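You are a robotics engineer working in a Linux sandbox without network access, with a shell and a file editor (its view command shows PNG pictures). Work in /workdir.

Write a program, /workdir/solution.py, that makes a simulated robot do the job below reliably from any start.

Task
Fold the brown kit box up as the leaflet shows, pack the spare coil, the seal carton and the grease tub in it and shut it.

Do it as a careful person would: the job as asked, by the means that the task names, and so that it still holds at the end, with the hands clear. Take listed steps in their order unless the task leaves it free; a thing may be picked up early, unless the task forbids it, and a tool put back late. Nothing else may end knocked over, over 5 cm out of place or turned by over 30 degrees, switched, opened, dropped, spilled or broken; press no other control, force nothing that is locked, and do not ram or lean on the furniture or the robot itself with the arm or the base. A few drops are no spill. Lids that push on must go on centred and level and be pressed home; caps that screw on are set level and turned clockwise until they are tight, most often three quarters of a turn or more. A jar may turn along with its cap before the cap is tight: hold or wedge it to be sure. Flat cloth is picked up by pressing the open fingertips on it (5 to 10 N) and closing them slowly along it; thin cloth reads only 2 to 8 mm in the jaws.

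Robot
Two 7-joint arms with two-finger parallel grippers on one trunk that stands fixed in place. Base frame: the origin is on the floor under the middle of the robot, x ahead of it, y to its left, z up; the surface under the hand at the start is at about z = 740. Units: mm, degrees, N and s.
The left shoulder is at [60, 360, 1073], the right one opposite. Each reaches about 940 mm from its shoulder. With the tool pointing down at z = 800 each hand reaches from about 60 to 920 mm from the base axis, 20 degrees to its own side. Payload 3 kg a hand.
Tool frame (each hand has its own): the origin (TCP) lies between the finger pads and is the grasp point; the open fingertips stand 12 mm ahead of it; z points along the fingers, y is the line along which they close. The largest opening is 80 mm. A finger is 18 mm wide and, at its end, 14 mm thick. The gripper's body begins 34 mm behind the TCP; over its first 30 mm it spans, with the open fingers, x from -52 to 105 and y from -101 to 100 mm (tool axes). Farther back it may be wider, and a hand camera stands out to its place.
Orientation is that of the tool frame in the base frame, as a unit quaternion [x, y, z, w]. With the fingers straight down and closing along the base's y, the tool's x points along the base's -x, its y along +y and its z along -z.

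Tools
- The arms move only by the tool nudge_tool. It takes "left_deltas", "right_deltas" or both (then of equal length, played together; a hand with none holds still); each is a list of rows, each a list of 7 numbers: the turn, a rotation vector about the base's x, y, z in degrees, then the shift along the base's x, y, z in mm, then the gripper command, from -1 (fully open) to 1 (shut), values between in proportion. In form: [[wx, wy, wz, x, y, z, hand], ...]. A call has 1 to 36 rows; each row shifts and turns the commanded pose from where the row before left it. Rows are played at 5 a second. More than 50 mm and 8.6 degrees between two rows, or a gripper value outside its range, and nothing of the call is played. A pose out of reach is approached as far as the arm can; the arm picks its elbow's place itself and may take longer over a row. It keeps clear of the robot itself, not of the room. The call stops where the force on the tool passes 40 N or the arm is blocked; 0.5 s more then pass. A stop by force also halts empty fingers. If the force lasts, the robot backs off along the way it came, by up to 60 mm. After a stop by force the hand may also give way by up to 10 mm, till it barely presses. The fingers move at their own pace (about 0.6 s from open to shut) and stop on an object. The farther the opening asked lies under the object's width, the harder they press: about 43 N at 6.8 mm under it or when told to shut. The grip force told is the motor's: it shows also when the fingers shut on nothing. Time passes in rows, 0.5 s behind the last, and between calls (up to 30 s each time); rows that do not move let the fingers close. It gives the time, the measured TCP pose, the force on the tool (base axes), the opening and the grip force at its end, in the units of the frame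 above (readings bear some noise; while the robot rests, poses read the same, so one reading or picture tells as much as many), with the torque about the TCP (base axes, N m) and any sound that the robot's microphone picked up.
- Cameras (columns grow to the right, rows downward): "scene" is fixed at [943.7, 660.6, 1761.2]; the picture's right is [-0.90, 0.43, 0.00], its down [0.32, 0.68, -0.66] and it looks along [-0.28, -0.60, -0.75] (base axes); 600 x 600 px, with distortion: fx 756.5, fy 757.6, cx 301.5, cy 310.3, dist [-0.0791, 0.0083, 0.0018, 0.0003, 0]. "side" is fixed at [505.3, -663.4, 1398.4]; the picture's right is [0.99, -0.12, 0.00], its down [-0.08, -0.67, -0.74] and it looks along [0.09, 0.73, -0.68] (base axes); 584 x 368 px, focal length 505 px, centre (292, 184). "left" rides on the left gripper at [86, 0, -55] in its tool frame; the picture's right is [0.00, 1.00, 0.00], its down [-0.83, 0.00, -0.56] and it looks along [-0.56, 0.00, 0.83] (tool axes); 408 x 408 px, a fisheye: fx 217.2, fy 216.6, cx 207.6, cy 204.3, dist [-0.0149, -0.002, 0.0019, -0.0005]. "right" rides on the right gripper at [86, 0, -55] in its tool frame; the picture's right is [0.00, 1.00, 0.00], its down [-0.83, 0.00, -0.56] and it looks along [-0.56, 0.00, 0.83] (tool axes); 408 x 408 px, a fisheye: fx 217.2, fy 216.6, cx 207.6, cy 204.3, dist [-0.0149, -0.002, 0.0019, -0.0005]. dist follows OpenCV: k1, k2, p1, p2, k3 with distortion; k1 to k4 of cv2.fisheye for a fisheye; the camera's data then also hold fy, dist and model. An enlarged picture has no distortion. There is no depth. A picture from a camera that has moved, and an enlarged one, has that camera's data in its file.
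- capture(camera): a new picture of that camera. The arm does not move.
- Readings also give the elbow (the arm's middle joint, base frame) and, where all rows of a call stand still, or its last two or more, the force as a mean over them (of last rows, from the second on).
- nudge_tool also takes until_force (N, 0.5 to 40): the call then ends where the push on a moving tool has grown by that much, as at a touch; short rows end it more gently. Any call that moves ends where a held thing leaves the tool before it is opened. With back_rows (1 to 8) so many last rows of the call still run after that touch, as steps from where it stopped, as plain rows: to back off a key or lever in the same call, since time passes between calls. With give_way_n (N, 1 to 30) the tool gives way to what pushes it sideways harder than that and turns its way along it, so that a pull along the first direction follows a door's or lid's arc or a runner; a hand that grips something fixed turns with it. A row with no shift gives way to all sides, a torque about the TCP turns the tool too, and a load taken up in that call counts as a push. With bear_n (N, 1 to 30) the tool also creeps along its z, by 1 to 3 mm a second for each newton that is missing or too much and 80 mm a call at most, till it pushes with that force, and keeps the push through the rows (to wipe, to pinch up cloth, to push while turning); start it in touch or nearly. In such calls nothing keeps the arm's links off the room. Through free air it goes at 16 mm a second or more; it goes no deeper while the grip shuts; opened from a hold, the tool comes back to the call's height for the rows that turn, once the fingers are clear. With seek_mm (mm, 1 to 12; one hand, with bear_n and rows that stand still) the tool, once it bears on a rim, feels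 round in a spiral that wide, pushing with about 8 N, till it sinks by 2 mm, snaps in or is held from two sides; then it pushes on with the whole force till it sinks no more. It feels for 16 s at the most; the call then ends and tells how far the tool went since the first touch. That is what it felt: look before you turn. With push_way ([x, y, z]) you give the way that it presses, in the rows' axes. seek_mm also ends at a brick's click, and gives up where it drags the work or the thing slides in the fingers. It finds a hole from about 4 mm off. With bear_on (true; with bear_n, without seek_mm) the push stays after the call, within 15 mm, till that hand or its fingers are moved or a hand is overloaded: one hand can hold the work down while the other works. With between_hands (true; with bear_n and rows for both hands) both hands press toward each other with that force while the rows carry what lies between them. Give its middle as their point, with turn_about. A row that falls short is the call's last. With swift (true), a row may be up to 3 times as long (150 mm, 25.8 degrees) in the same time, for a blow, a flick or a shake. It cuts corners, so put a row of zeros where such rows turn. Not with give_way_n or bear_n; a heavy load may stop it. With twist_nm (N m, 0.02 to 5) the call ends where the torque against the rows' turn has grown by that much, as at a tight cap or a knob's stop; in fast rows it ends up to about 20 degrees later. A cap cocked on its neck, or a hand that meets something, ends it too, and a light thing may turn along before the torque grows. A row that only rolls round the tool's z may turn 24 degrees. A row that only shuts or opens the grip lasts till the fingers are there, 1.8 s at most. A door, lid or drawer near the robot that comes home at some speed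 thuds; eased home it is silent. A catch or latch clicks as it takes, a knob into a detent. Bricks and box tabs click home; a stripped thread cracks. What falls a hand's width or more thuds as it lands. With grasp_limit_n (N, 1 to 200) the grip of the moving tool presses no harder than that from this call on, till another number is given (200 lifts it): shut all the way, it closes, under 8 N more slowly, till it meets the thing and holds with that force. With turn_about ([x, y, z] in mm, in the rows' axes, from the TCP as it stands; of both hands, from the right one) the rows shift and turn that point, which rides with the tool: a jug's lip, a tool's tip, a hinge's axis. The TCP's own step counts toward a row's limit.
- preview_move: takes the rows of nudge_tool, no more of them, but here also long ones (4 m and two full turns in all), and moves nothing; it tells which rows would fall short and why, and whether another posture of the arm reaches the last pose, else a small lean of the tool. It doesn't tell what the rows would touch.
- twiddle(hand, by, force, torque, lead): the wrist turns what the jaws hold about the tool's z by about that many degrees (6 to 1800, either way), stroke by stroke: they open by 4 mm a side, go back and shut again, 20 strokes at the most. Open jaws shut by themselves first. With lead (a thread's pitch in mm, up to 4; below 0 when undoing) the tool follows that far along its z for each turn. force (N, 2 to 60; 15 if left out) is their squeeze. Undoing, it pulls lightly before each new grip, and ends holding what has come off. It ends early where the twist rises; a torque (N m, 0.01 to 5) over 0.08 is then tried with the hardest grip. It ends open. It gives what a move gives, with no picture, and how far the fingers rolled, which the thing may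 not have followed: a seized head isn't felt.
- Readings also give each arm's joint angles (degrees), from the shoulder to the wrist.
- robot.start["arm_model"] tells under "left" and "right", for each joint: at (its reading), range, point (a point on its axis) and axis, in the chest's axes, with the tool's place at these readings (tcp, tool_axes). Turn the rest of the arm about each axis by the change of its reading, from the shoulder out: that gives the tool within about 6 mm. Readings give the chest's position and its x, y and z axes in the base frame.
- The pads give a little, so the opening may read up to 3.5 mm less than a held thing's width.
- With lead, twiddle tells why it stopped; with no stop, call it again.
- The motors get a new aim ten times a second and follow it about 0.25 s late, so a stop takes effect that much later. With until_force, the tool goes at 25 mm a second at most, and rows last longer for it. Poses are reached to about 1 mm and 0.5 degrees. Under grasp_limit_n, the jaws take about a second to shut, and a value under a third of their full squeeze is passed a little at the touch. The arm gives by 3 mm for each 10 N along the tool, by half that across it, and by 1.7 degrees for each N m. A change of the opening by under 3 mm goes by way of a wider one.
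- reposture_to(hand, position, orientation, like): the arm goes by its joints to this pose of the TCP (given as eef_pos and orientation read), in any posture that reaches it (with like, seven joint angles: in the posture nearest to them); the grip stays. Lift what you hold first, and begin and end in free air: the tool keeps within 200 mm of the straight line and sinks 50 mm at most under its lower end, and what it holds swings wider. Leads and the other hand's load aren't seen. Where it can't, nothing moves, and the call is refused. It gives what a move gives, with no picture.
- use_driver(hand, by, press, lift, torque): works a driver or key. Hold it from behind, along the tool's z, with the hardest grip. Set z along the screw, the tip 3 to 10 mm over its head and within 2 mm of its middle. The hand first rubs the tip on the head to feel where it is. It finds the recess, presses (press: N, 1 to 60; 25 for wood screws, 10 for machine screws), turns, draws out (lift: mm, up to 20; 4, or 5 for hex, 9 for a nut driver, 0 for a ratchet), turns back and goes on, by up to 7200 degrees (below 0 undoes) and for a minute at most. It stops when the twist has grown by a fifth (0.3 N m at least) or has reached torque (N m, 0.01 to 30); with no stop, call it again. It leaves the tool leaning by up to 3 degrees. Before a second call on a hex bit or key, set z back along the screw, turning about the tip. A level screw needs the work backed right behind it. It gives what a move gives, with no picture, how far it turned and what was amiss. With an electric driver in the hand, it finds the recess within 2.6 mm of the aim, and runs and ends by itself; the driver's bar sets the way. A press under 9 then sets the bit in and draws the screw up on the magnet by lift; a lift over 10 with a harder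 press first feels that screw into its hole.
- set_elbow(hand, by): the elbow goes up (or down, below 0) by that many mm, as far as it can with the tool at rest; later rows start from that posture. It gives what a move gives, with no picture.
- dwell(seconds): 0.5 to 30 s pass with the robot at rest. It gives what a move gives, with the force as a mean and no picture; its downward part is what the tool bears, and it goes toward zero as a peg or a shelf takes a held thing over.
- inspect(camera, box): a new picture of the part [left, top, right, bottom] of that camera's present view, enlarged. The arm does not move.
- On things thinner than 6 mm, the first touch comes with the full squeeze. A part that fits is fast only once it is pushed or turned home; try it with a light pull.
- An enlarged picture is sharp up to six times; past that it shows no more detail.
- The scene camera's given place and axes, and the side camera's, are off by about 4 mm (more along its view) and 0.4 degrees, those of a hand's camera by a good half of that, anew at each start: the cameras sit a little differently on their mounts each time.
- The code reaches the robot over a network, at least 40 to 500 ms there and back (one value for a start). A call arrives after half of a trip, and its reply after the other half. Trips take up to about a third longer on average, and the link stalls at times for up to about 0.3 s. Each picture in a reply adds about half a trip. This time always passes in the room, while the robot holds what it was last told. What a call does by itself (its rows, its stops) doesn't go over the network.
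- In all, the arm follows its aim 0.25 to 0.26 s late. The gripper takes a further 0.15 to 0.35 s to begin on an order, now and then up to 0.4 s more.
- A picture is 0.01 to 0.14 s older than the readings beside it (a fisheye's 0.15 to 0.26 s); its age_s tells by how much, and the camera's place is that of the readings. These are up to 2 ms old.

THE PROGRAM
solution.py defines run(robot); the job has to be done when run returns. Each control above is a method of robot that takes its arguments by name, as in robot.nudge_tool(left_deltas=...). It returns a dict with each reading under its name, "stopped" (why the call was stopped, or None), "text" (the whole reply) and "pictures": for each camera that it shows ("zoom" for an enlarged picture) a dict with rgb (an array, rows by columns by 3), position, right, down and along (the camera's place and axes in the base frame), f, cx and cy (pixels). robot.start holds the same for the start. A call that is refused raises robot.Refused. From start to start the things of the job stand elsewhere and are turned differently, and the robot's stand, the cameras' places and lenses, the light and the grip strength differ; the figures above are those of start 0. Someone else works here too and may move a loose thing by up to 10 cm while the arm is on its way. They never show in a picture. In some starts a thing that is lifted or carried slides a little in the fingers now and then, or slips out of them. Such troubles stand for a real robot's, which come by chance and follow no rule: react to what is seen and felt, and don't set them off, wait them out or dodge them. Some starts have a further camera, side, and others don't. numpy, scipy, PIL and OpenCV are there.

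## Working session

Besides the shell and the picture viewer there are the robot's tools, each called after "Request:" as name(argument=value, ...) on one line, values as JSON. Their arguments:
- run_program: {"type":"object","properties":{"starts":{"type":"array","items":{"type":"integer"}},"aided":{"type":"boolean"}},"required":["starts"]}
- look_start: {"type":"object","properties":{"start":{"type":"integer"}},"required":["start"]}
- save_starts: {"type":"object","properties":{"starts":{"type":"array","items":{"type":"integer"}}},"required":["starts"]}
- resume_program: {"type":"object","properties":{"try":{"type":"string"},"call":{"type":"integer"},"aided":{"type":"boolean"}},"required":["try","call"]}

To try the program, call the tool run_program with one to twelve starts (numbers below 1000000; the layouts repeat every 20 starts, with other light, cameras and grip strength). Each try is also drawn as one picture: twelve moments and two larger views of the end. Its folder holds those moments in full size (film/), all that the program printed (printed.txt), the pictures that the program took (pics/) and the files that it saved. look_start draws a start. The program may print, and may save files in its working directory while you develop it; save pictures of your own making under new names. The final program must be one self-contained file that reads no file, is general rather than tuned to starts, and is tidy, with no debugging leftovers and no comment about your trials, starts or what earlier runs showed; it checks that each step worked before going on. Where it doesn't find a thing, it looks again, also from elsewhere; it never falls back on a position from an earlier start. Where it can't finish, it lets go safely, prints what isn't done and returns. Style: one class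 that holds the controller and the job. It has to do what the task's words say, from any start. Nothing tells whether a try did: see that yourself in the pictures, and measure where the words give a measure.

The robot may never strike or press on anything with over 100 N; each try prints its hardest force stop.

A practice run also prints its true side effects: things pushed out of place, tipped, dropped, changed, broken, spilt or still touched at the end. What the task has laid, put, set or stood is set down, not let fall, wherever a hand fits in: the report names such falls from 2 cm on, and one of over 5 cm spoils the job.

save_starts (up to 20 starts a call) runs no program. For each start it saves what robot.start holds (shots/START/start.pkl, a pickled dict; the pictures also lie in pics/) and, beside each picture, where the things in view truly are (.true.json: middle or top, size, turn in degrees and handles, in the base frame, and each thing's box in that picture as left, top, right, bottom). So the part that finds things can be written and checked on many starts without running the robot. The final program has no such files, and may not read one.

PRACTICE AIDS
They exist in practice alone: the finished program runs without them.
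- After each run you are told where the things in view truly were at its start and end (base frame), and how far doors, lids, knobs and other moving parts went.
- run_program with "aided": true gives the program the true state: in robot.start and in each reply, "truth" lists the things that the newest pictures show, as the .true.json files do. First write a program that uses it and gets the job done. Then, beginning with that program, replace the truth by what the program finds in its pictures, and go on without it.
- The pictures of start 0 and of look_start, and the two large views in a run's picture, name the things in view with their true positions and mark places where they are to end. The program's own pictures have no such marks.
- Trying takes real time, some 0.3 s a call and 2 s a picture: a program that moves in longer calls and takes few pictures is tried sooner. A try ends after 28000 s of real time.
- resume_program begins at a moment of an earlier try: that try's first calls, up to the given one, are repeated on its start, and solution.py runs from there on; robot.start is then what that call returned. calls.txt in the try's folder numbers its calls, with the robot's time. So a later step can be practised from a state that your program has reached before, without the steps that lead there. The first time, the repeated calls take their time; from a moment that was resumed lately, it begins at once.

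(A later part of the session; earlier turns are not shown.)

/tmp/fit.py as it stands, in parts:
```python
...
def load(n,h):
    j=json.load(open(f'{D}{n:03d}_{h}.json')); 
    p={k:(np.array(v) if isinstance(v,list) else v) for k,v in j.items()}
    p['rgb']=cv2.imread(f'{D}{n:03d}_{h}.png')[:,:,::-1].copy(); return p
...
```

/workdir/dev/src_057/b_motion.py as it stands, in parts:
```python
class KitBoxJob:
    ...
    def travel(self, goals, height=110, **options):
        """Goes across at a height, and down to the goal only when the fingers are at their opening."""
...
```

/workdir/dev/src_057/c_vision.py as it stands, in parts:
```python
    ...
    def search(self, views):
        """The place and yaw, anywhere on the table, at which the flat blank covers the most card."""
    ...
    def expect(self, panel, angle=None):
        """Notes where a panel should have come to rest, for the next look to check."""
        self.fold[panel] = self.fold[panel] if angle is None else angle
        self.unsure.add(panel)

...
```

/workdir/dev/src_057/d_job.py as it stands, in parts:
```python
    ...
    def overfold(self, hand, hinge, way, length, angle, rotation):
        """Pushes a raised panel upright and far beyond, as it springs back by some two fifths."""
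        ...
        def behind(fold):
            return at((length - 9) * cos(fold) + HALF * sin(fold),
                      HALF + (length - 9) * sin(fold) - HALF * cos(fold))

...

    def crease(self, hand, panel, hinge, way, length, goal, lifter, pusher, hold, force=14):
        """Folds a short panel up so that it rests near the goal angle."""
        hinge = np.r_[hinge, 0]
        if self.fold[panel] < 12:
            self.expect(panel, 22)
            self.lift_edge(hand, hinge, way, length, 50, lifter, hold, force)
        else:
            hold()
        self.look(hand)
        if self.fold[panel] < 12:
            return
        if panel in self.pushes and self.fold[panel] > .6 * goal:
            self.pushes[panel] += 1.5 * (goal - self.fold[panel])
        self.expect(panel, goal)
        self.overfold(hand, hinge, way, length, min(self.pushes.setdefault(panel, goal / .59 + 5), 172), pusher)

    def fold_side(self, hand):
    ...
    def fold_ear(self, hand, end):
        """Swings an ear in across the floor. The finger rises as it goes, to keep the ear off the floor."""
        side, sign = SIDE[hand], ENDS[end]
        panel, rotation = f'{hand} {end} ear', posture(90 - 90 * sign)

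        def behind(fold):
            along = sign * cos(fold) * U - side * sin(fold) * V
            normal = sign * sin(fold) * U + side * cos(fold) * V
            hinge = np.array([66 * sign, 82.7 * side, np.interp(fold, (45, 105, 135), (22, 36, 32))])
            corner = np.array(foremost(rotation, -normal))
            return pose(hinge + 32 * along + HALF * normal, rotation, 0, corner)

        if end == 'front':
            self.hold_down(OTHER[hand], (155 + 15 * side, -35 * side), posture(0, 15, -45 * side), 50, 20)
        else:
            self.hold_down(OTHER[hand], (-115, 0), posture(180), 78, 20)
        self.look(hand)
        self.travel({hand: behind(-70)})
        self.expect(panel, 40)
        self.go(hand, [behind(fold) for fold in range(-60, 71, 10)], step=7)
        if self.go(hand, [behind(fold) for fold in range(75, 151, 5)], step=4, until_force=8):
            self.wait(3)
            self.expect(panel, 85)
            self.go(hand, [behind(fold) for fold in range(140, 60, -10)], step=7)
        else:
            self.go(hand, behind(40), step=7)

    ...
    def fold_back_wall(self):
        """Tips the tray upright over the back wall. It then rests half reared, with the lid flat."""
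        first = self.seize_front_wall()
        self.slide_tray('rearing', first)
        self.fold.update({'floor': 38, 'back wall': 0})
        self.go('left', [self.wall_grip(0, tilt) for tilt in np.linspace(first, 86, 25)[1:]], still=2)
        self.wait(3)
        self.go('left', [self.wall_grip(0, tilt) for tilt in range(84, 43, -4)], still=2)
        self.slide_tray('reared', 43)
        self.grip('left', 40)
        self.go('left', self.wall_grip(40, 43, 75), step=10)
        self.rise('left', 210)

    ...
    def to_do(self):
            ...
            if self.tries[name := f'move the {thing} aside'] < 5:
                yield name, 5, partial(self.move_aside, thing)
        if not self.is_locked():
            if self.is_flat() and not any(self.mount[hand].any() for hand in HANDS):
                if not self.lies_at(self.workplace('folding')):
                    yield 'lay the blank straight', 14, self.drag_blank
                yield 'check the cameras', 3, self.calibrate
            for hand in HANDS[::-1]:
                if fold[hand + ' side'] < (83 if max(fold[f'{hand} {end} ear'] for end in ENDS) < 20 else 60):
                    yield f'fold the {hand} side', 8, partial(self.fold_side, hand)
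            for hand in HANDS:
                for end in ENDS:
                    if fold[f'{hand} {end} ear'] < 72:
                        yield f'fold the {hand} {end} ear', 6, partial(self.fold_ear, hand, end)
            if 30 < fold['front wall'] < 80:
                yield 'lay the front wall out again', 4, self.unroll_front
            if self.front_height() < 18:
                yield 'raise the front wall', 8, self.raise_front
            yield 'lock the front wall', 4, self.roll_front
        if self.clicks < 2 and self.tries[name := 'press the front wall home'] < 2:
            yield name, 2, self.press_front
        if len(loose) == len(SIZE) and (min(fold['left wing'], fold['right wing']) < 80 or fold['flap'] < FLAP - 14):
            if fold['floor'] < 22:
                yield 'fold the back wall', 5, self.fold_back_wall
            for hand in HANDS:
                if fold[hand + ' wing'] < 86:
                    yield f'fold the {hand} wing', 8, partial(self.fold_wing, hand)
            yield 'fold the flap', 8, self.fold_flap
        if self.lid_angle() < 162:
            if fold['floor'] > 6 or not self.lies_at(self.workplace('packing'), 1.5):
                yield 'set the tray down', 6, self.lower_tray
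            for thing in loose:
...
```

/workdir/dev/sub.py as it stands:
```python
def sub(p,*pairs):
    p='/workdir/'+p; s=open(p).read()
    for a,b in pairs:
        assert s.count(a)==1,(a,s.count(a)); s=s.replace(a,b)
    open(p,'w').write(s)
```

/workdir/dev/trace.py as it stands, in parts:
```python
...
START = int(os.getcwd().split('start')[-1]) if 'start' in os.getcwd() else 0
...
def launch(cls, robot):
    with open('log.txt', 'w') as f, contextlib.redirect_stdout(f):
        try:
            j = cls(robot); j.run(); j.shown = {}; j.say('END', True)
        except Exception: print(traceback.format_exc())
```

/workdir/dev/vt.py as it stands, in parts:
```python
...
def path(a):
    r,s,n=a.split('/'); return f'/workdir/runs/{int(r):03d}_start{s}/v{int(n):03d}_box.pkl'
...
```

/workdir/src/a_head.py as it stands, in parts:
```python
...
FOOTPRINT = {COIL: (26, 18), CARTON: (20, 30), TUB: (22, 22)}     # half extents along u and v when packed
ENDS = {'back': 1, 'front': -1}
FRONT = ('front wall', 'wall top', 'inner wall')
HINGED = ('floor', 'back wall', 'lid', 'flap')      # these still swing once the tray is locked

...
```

View /tmp/m.png

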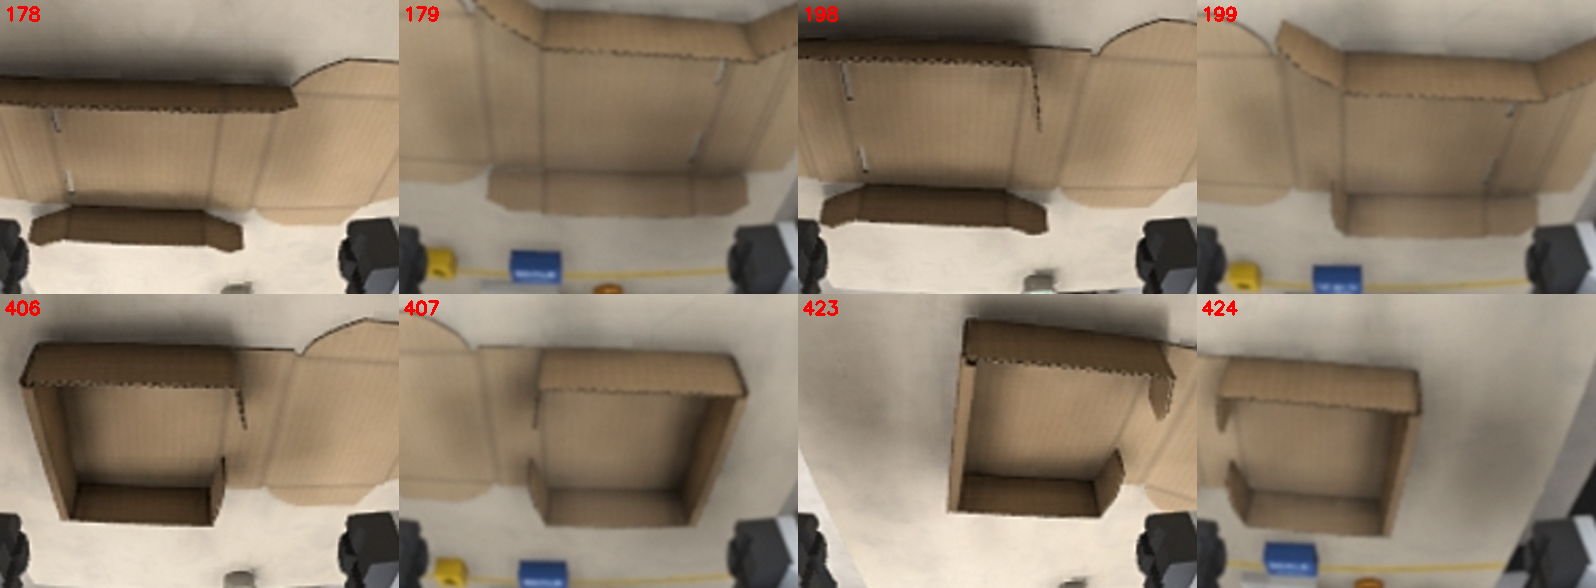

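```bash
cd /workdir; python3 - <<'E'
import glob,re,numpy as np
for key in ('ls','rs','lbe','rbe','lfe','rfe'):
    v=[]
    for f in glob.glob('runs/0[45]*/log.txt'):
        if int(f[5:8])<44: continue
        for l in open(f):
            if re.search(r' v\d+ n2',l):
                m=re.search(r' '+key+r'=(-?\d+)/(-?\d+)',l)
                if m and int(m[2])>55 and 'fw=' not in l: v.append((int(m[1]),int(m[2])))
    v=np.array(v); d=v[:,0]-v[:,1]
    print(key,len(v),'meas',np.percentile(v[:,0],[0,2,10,50,90,100]),'true',np.percentile(v[:,1],[0,2,10,50,90,100]),'bias',np.percentile(d,[0,10,50,90,100]))
    print('   low',sorted(map(tuple,v.tolist()))[:8])
E
grep -l "back wall AGAIN" runs/0[45]*/log.txt; grep -h "overfold.*!m\|!m.*overfold" runs/0[45]*/log.txt | cut -c1-220 | tail; ls runs/0[45]*/log.txt | wc -l; grep -h "fold the back wall" -A14 runs/057_start343/log.txt | cut -c1-160;  grep -h "fold the left side" -A24 runs/057_start336/log.txt | cut -c1-160
```

```text
ls 74 meas [72.   81.98 90.3  93.   94.   96.  ] true [69.   78.74 90.   91.   91.   94.  ] bias [0. 0. 2. 4. 7.]
   low [(72, 70), (76, 69), (89, 89), (89, 89), (90, 89), (90, 90), (90, 90), (90, 90)]
rs 96 meas [ 90.   90.   92.   94.   98.5 101. ] true [84.  88.7 89.  91.  92.  92. ] bias [-1.  1.  4.  9. 11.]
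   low [(90, 89), (90, 91), (90, 91), (91, 90), (91, 90), (91, 91), (91, 91), (92, 89)]
lbe 72 meas [81. 81. 82. 84. 85. 87.] true [81. 81. 83. 84. 86. 87.] bias [-3. -1.  0.  0.  1.]
   low [(81, 81), (81, 81), (81, 83), (81, 84), (82, 81), (82, 82), (82, 82), (82, 82)]
rbe 72 meas [82.  83.  83.1 85.  87.  88. ] true [80. 82. 83. 84. 86. 87.] bias [-1.  0.  1.  2.  3.]
   low [(82, 80), (83, 82), (83, 82), (83, 82), (83, 83), (83, 83), (83, 84), (83, 84)]
lfe 85 meas [78. 78. 80. 87. 89. 93.] true [82.   83.68 84.   86.   90.   91.  ] bias [-12. -10.   1.   2.   3.]
   low [(78, 90), (78, 90), (78, 90), (80, 90), (80, 90), (80, 90), (80, 90), (80, 90)]
rfe 72 meas [82. 82. 83. 85. 87. 89.] true [82.   82.42 83.   85.   86.   89.  ] bias [-1. -1.  0.  1.  2.]
   low [(82, 82), (82, 82), (82, 83), (82, 83), (82, 83), (83, 83), (83, 83), (83, 83)]
runs/047_start211/log.txt
runs/050_start220/log.txt
runs/052_start272/log.txt
981 !m overfold:762 out of reachw 14 (row 14: the arm would meet the other arm; short by 3.0 mm and 0.0 degrees)[199.  79.  27.] | lw=110 | d0,2,-1 L0,3,2 R-3,-3,21
296 !m overfold:799 stopped in row 12 (left hand): the arm was blocked (hand on something outside); the commanded pose is now the measured one[-1. 67. 27.]sw1,8 | ls=131 | d0,-2,0 L1,1,2
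332 !m overfold:799 stopped in row 10 (left hand): the arm was blocked (hand on something outside); the commanded pose is now the measured one[ 1. 68. 28.]sw1,8 | ls=128 | d0,-2,0 L1,1,3 R-0,-1,2
107
846 ## fold the back wall @437,-1,4 sw-5,-0 | | d0,-0,0 
870 fold_back_wall:988 | fl=84 rbe=89 | d6,-1,0 
877 fold_back_wall:990 | fl=44 rbe=86 | d1,-1,0 
882 fold_back_wall:992 | fl=38 | d0,-1,0 
891    v23 n2 1.00 d-0,-0,-1 fl=38/38 bw=-1/0
reset left [144.  28.] -3
897 ## fold the left wing @335,-1,1 sw-3,-1 | | d-0,-0,-1 
946 lift_edge:786 | lw=4 | d1,-1,-1 L-0,13,-1 R-6,-4,21
947 lift_edge:786 | lw=11 | d1,-1,-1 L1,12,-2 R-6,-3,21
949 lift_edge:786 | lw=14 | d2,-2,-1 L1,12,-1 R-6,-4,21
952 lift_edge:786 | lw=29 | d2,-2,-1 L1,10,-0 R-6,-4,21
954 lift_edge:786 | lw=37 | d2,-2,-1 L-1,9,1 R-5,-4,20
956 lift_edge:786 | lw=46 | d2,-2,-1 L-0,7,1 R-6,-6,21
959 lift_edge:786 | lw=50 | d2,-2,-1 L1,6,2 R-5,-5,21
960 lift_edge:789 | lw=23 | d2,-2,-1 R-5,-5,22
240 ## fold the left side @429,-7,0 sw-1,-3 | | d1,1,-0 
284 lift_edge:786 | ls=5 | d2,-1,-0 L2,12,-0 R-4,-5,21
286 lift_edge:786 | ls=12 | d2,-1,-0 L1,12,-2 R-3,-6,21
288 lift_edge:786 | ls=21 | d2,-1,-0 L2,10,-1 R-3,-7,21
290 lift_edge:786 | ls=31 | d2,-1,-0 L1,11,1 R-3,-6,21
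291 lift_edge:786 | ls=39 | d2,-1,-0 L0,10,2 R-4,-7,20
293 lift_edge:786 | ls=49 | d2,-1,-0 L1,8,4 R-3,-7,20
295 lift_edge:786 | ls=52 | d2,-1,-0 L-0,8,4 R-2,-7,20
296 lift_edge:789 | ls=24 | d2,-1,-0 R-2,-7,20
301    v13 n1 0.80 d-0,0,0 ls=24/24
313 overfold:804 | ls=88 | d1,1,0 L-1,4,0 R-2,-4,20
317 overfold:806 | lbe=-36 lfe=-36 ls=149 | d1,1,0 L-3,11,15 R-2,-5,19
326 overfold:808 | lbe=-33 lfe=-33 ls=91 | d1,1,0 R-2,-3,20
333    v14 n2 1.00 d1,0,-0 ls=94/91 lfe=-34/-33 lbe=-33/-33
333 ## fold the left back ear @430,-7,0 sw-0,-3 | | d1,0,-0 
347    v15 n1 0.85 d1,0,0
360 fold_ear:853 | bw=-4 lbe=66 | d1,0,0 R-1,-3,20
365 fold_ear:854 | bw=-0 lbe=147 ls=85 | d1,0,0 R0,-3,19
372 fold_ear:857 | lbe=84 | d1,0,0 R-1,-4,20
381    v16 n2 1.00 d1,-0,-0 lbe=83/84
381 ## fold the left front ear @429,-7,0 sw-5,-1 | | d1,-0,-0 
396    v17 n1 0.89 d1,0,0
409 fold_ear:853 | lfe=65 ls=91 | d1,0,0 R-5,-0,18
414 fold_ear:854 | lfe=150 ls=87 | d1,0,0 R-4,-0,18
420 fold_ear:857 | lfe=85 | d1,0,0 R-3,0,18
```

```bash
cd /workdir; for f in runs/047_start211 runs/050_start220 runs/052_start272; do echo == $f; grep -B12 -A3 "back wall AGAIN" $f/log.txt | cut -c1-200 | head -34; done; grep -l "overfold:799 stopped" runs/0[45]*/log.txt; grep -h -B6 -A12 "!m overfold:799 stopped in row 12" runs/0[45]*/log.txt | cut -c1-200
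```

```text
== runs/047_start211
740 roll_front:887 | iw=62 | d-3,-0,-0 L-1,1,3
742 roll_front:888 | iw=108 wt=72 | d4,-1,-0 L-0,0,4
750 roll_front:892 | iw=102 wt=78 | d4,-1,-0 L-3,3,20
752 roll_front:892 | | d4,-1,-0 L-4,4,25 heard: click, click
754 roll_front:895 | iw=98 wt=82 | d4,-1,-0 L1,-0,8
773 roll_front:899 | fw=90 | d4,0,-0 L1,-1,6 R-4,-1,12
793 ?v v28 n2 1.00 d-1,0,-0 fw=90/89 wt=92/83 iw=90/96 lfe=93/90 rfe=93/90
793 ## fold the back wall @525,8,-2 | | d-1,0,-0 
816 fold_back_wall:926 | fl=83 lbe=89 l=6 rbe=89 rs=89 | d9,1,0 L1,1,3
823 fold_back_wall:928 | bw=-4 fl=48 lbe=85 rbe=85 | d2,0,0 
827 fold_back_wall:930 | bw=36 fl=0 | d2,0,0 
835 ?v v29 n2 0.95 d-0,1,-0 fl=-0/0 wt=92/82 bw=39/36
835 ## fold the back wall AGAIN @380,-1,0 | | d-0,1,-0 
855 fold_back_wall:926 | bw=-2 fl=85 lbe=89 rbe=89 | d5,1,0 
861 fold_back_wall:928 | fl=48 lbe=86 rbe=85 | d2,1,0 
865 fold_back_wall:930 | fl=39 | d3,1,0 
== runs/050_start220
675 roll_front:904 | iw=63 | d-3,-0,-0 L-1,1,4
677 roll_front:905 | iw=108 wt=72 | d4,0,-0 L0,0,5
684 roll_front:909 | iw=100 wt=80 | d3,0,1 L-4,5,20 heard: click, click
706 roll_front:916 | fw=90 | d4,0,1 L2,-1,6 R-4,-2,16
709 roll_front:916 | wt=83 | d4,1,1 L2,-1,5 R-4,-0,27
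712 roll_front:917 | iw=97 | d4,1,1 L-0,1,5
724    v23 n2 0.99 d0,-0,0 fw=90/89 wt=90/83 iw=90/96 lfe=81/90 rfe=93/90
724 ## fold the back wall @497,8,5 sw1,3 | | d0,-0,0 
750 fold_back_wall:943 | fl=84 lbe=89 rbe=89 | d6,1,0 L1,1,2
756 fold_back_wall:945 | fl=44 lbe=86 rbe=86 | d2,0,0 
760 fold_back_wall:947 | bw=36 fl=0 | d0,0,0 
768    v24 n2 0.97 d1,-0,-0 fl=-0/0 bw=35/36
768 ## fold the back wall AGAIN @373,0,0 sw-14,-16 | | d1,-0,-0 
787 fold_back_wall:943 | bw=-1 fl=85 lbe=89 rbe=89 | d1,0,0 L1,1,2
794 fold_back_wall:945 | fl=43 lbe=86 rbe=86 | d-1,0,0 
805    v25 n2 0.98 d0,0,-0 fl=41/41 bw=-0/-0
== runs/052_start272
586 roll_front:929 | iw=100 wt=80 | d2,1,0 L-4,4,21 heard: click, click
608 roll_front:936 | iw=96 wt=84 | d2,1,0 L2,0,6 R-3,-0,25
624    v18 n2 1.00 d-0,-0,-0 fw=90/89 wt=92/85 iw=90/94 lfe=93/90 rfe=93/90
624 ## fold the back wall @447,-3,2 sw-2,-4 | | d-0,-0,-0 
647 fold_back_wall:963 | fl=84 lbe=89 rbe=89 | d4,0,0 
647 !! INJECTED w=9.5,79.2 | | d4,0,0 
649 release:413 | bw=24 fl=2 lbe=83 rbe=83 | d14,3,-1 
651 release:414 | bw=19 fl=6 | d15,3,-1 
653 release:416 | bw=25 fl=0 | d14,3,-1 
reset left [69. 39.] -2
reset right [ 57. -11.] -3
663    v19 n2 1.00 d-0,-0,-0 fl=1/0 bw=25/25
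663 ## fold the back wall AGAIN @399,3,-1 sw0,-1 | | d-0,-0,-0 
682 fold_back_wall:963 | bw=-0 fl=85 lbe=89 rbe=89 rs=89 | d2,1,0 L1,-1,3
689 fold_back_wall:965 | fl=43 lbe=85 rbe=85 | d0,-1,0 
694 fold_back_wall:967 | fl=40 | d-0,-1,0 
runs/053_start287/log.txt
runs/054_start282/log.txt
269 lift_edge:779 | ls=38 | d1,-0,1 L1,8,1 R-4,-6,22
271 lift_edge:779 | ls=46 | d1,-0,1 L1,10,4 R-3,-6,23
273 lift_edge:779 | ls=51 | d1,-0,1 L3,6,2 R-3,-6,22
274 lift_edge:782 | ls=23 | d1,-0,1 R-4,-7,22
279    v12 n1 0.81 d-1,0,0 ls=23/23
292 overfold:797 | ls=88 | d0,0,0 L-1,3,1 R-3,-4,22
296 !m overfold:799 stopped in row 12 (left hand): the arm was blocked (hand on something outside); the commanded pose is now the measured one[-1. 67. 27.]sw1,8 | ls=131 | d0,-2,0 L1,1,2
298 !m release:417 stopped in row 6 (left hand): the arm was blocked (hand on something outside); the commanded pose is now the measured one[  1. -44.  16.]sw1,8 | ls=118 | d1,-10,0 L-1,1,4
300 release:417 | ls=70 | d3,-37,3 
reset left [3. 0.] -3
reset right [ 5. -0.] -4
316    v13 n2 1.00 d-1,1,0 ls=72/70
316 ## fold the left side AGAIN @441,-48,4 sw-1,-1 | | d-1,1,0 
328    v14 n1 0.82 d-0,0,0
341 overfold:797 | ls=91 | d-0,0,0 R-3,1,21
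346 overfold:799 | lbe=-69 lfe=-63 ls=158 | d1,0,0 L-3,11,20 R-1,-2,19
355 overfold:801 | lbe=-39 lfe=-35 ls=93 | d1,0,0 R-1,-2,20
363    v15 n2 1.00 d-0,0,0 ls=95/93 lfe=-36/-35 lbe=-40/-39
363 ## fold the left back ear @441,-48,4 sw-1,-0 | | d-0,0,0 
```

```bash
cd /workdir; python3 - <<'E'
import glob,pickle,numpy as np
lows=[]
for d in glob.glob('runs/05[0-7]_*'):
    vals=[]
    for f in sorted(glob.glob(d+'/v*_box.pkl')):
        p=pickle.load(open(f,'rb')); fo=p['fold']
        if fo['front wall']>80 and 'front wall' not in p['unsure']: break
        for k in ('left back ear','right back ear'):
            if p['true'].get(k,0)>79 and fo[k]>60 and k not in p['unsure']: vals.append((round(fo[k]),round(p['true'][k])))
    if vals: lows.append((*min(vals),d[5:]))
print(len(lows),sorted(lows)[:15])
E
grep -h "fl=[0-9]*/[0-9]* bw" runs/05[0-7]_*/log.txt | grep -o "fl=[-0-9]*/[-0-9]*" | cut -d/ -f2 | sort -n | uniq -c | tr '\n' ' '
```

```text
61 [(79, 80, '053_start283'), (81, 81, '050_start238'), (81, 81, '051_start254'), (81, 82, '050_start232'), (81, 83, '053_start285'), (81, 84, '053_start281'), (82, 82, '052_start262'), (82, 82, '052_start277'), (82, 82, '053_start288'), (82, 83, '051_start251'), (82, 83, '052_start264'), (82, 83, '052_start272'), (82, 83, '053_start282'), (82, 83, '055_start282'), (82, 83, '057_start334')]
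     45 0      13 38      34 39       1 40       1 41 
```

```bash
cd /workdir; python3 - <<'E'
import sys; sys.path.insert(0,'dev')
from sub import sub
sub('src/d_job.py',
("""        self.travel({hand: behind(-70)})
        self.expect(panel, 40)
""","""        self.travel({hand: behind(-70)})
        push = self.next_push(panel, 85, 150)
        self.expect(panel, 40)
"""),
("[behind(fold) for fold in range(75, 151, 5)], step=4","[behind(fold) for fold in np.linspace(75, push, 16)], step=4"),
("""        if panel in self.pushes and self.fold[panel] > .6 * goal:
            self.pushes[panel] += 1.5 * (goal - self.fold[panel])
        self.expect(panel, goal)
        self.overfold(hand, hinge, way, length, min(self.pushes.setdefault(panel, goal / .59 + 5), 172), pusher)
""","""        push = self.next_push(panel, goal, goal / .59 + 5)
        self.expect(panel, goal)
        self.overfold(hand, hinge, way, length, push, pusher)
"""),
("""    def crease(self, hand,""",'''    def next_push(self, panel, goal, first):
        """The angle to push a panel to: farther than last time if it has sprung back short of its goal."""
        if panel in self.pushes and self.fold[panel] > .6 * goal:
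            self.pushes[panel] += 1.5 * (goal - self.fold[panel])
        return min(self.pushes.setdefault(panel, first), 172)

    def crease(self, hand,'''),
("< (83 if max(","< (88 if max("),
("if fold[f'{hand} {end} ear'] < 72:","if fold[f'{hand} {end} ear'] < LEAST_EAR[end]:"),
("""np.linspace(first, 86, 25)[1:]], still=2)
        self.wait(3)""","""np.linspace(first, 86, 25)[1:]], still=2)
        self.wait(6)"""),
("yield 'fold the back wall', 5,","yield 'fold the back wall', 9,"))
sub('src/a_head.py',("ENDS = {'back': 1, 'front': -1}\n","ENDS = {'back': 1, 'front': -1}\nLEAST_EAR = {'back': 78, 'front': 72}       # an ear that is folded less jams the wall which rises behind it\n"))
E
cat > dev/e4.py <<'E'
SIDE_CUT, EAR_SHORT, EAR_KEPT = {381: 'left', 383: 'right', 390: 'left'}, {384: 'left', 386: 'right'}, {389: 'left', 395: 'right', 397: 'left'}
if START in EAR_KEPT: LEAST_EAR['back'] = 60
class T4(Trace):
    most_fails = 16; done = False
    def next_push(s, panel, goal, first):
        p = super().next_push(panel, goal, first)
        if not s.done and panel == {**EAR_SHORT, **EAR_KEPT}.get(START, '') + ' back ear':
            s.done = True; p = 131
        if not s.done and panel == SIDE_CUT.get(START, '') + ' side':
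            s.done = s.cut = True; p = 141 if START == 390 else 137
        print('push', panel, round(p)); return p
    cut = False
    def wait(s, seconds):
        if s.cut: s.cut = False; raise InterruptedError('INJECTED')
        super().wait(seconds)
def run(robot): launch(T4, robot)
E
dev/build.sh dev/e4.py; awk 'length>120' src/*.py
```

```text
(no output)
```

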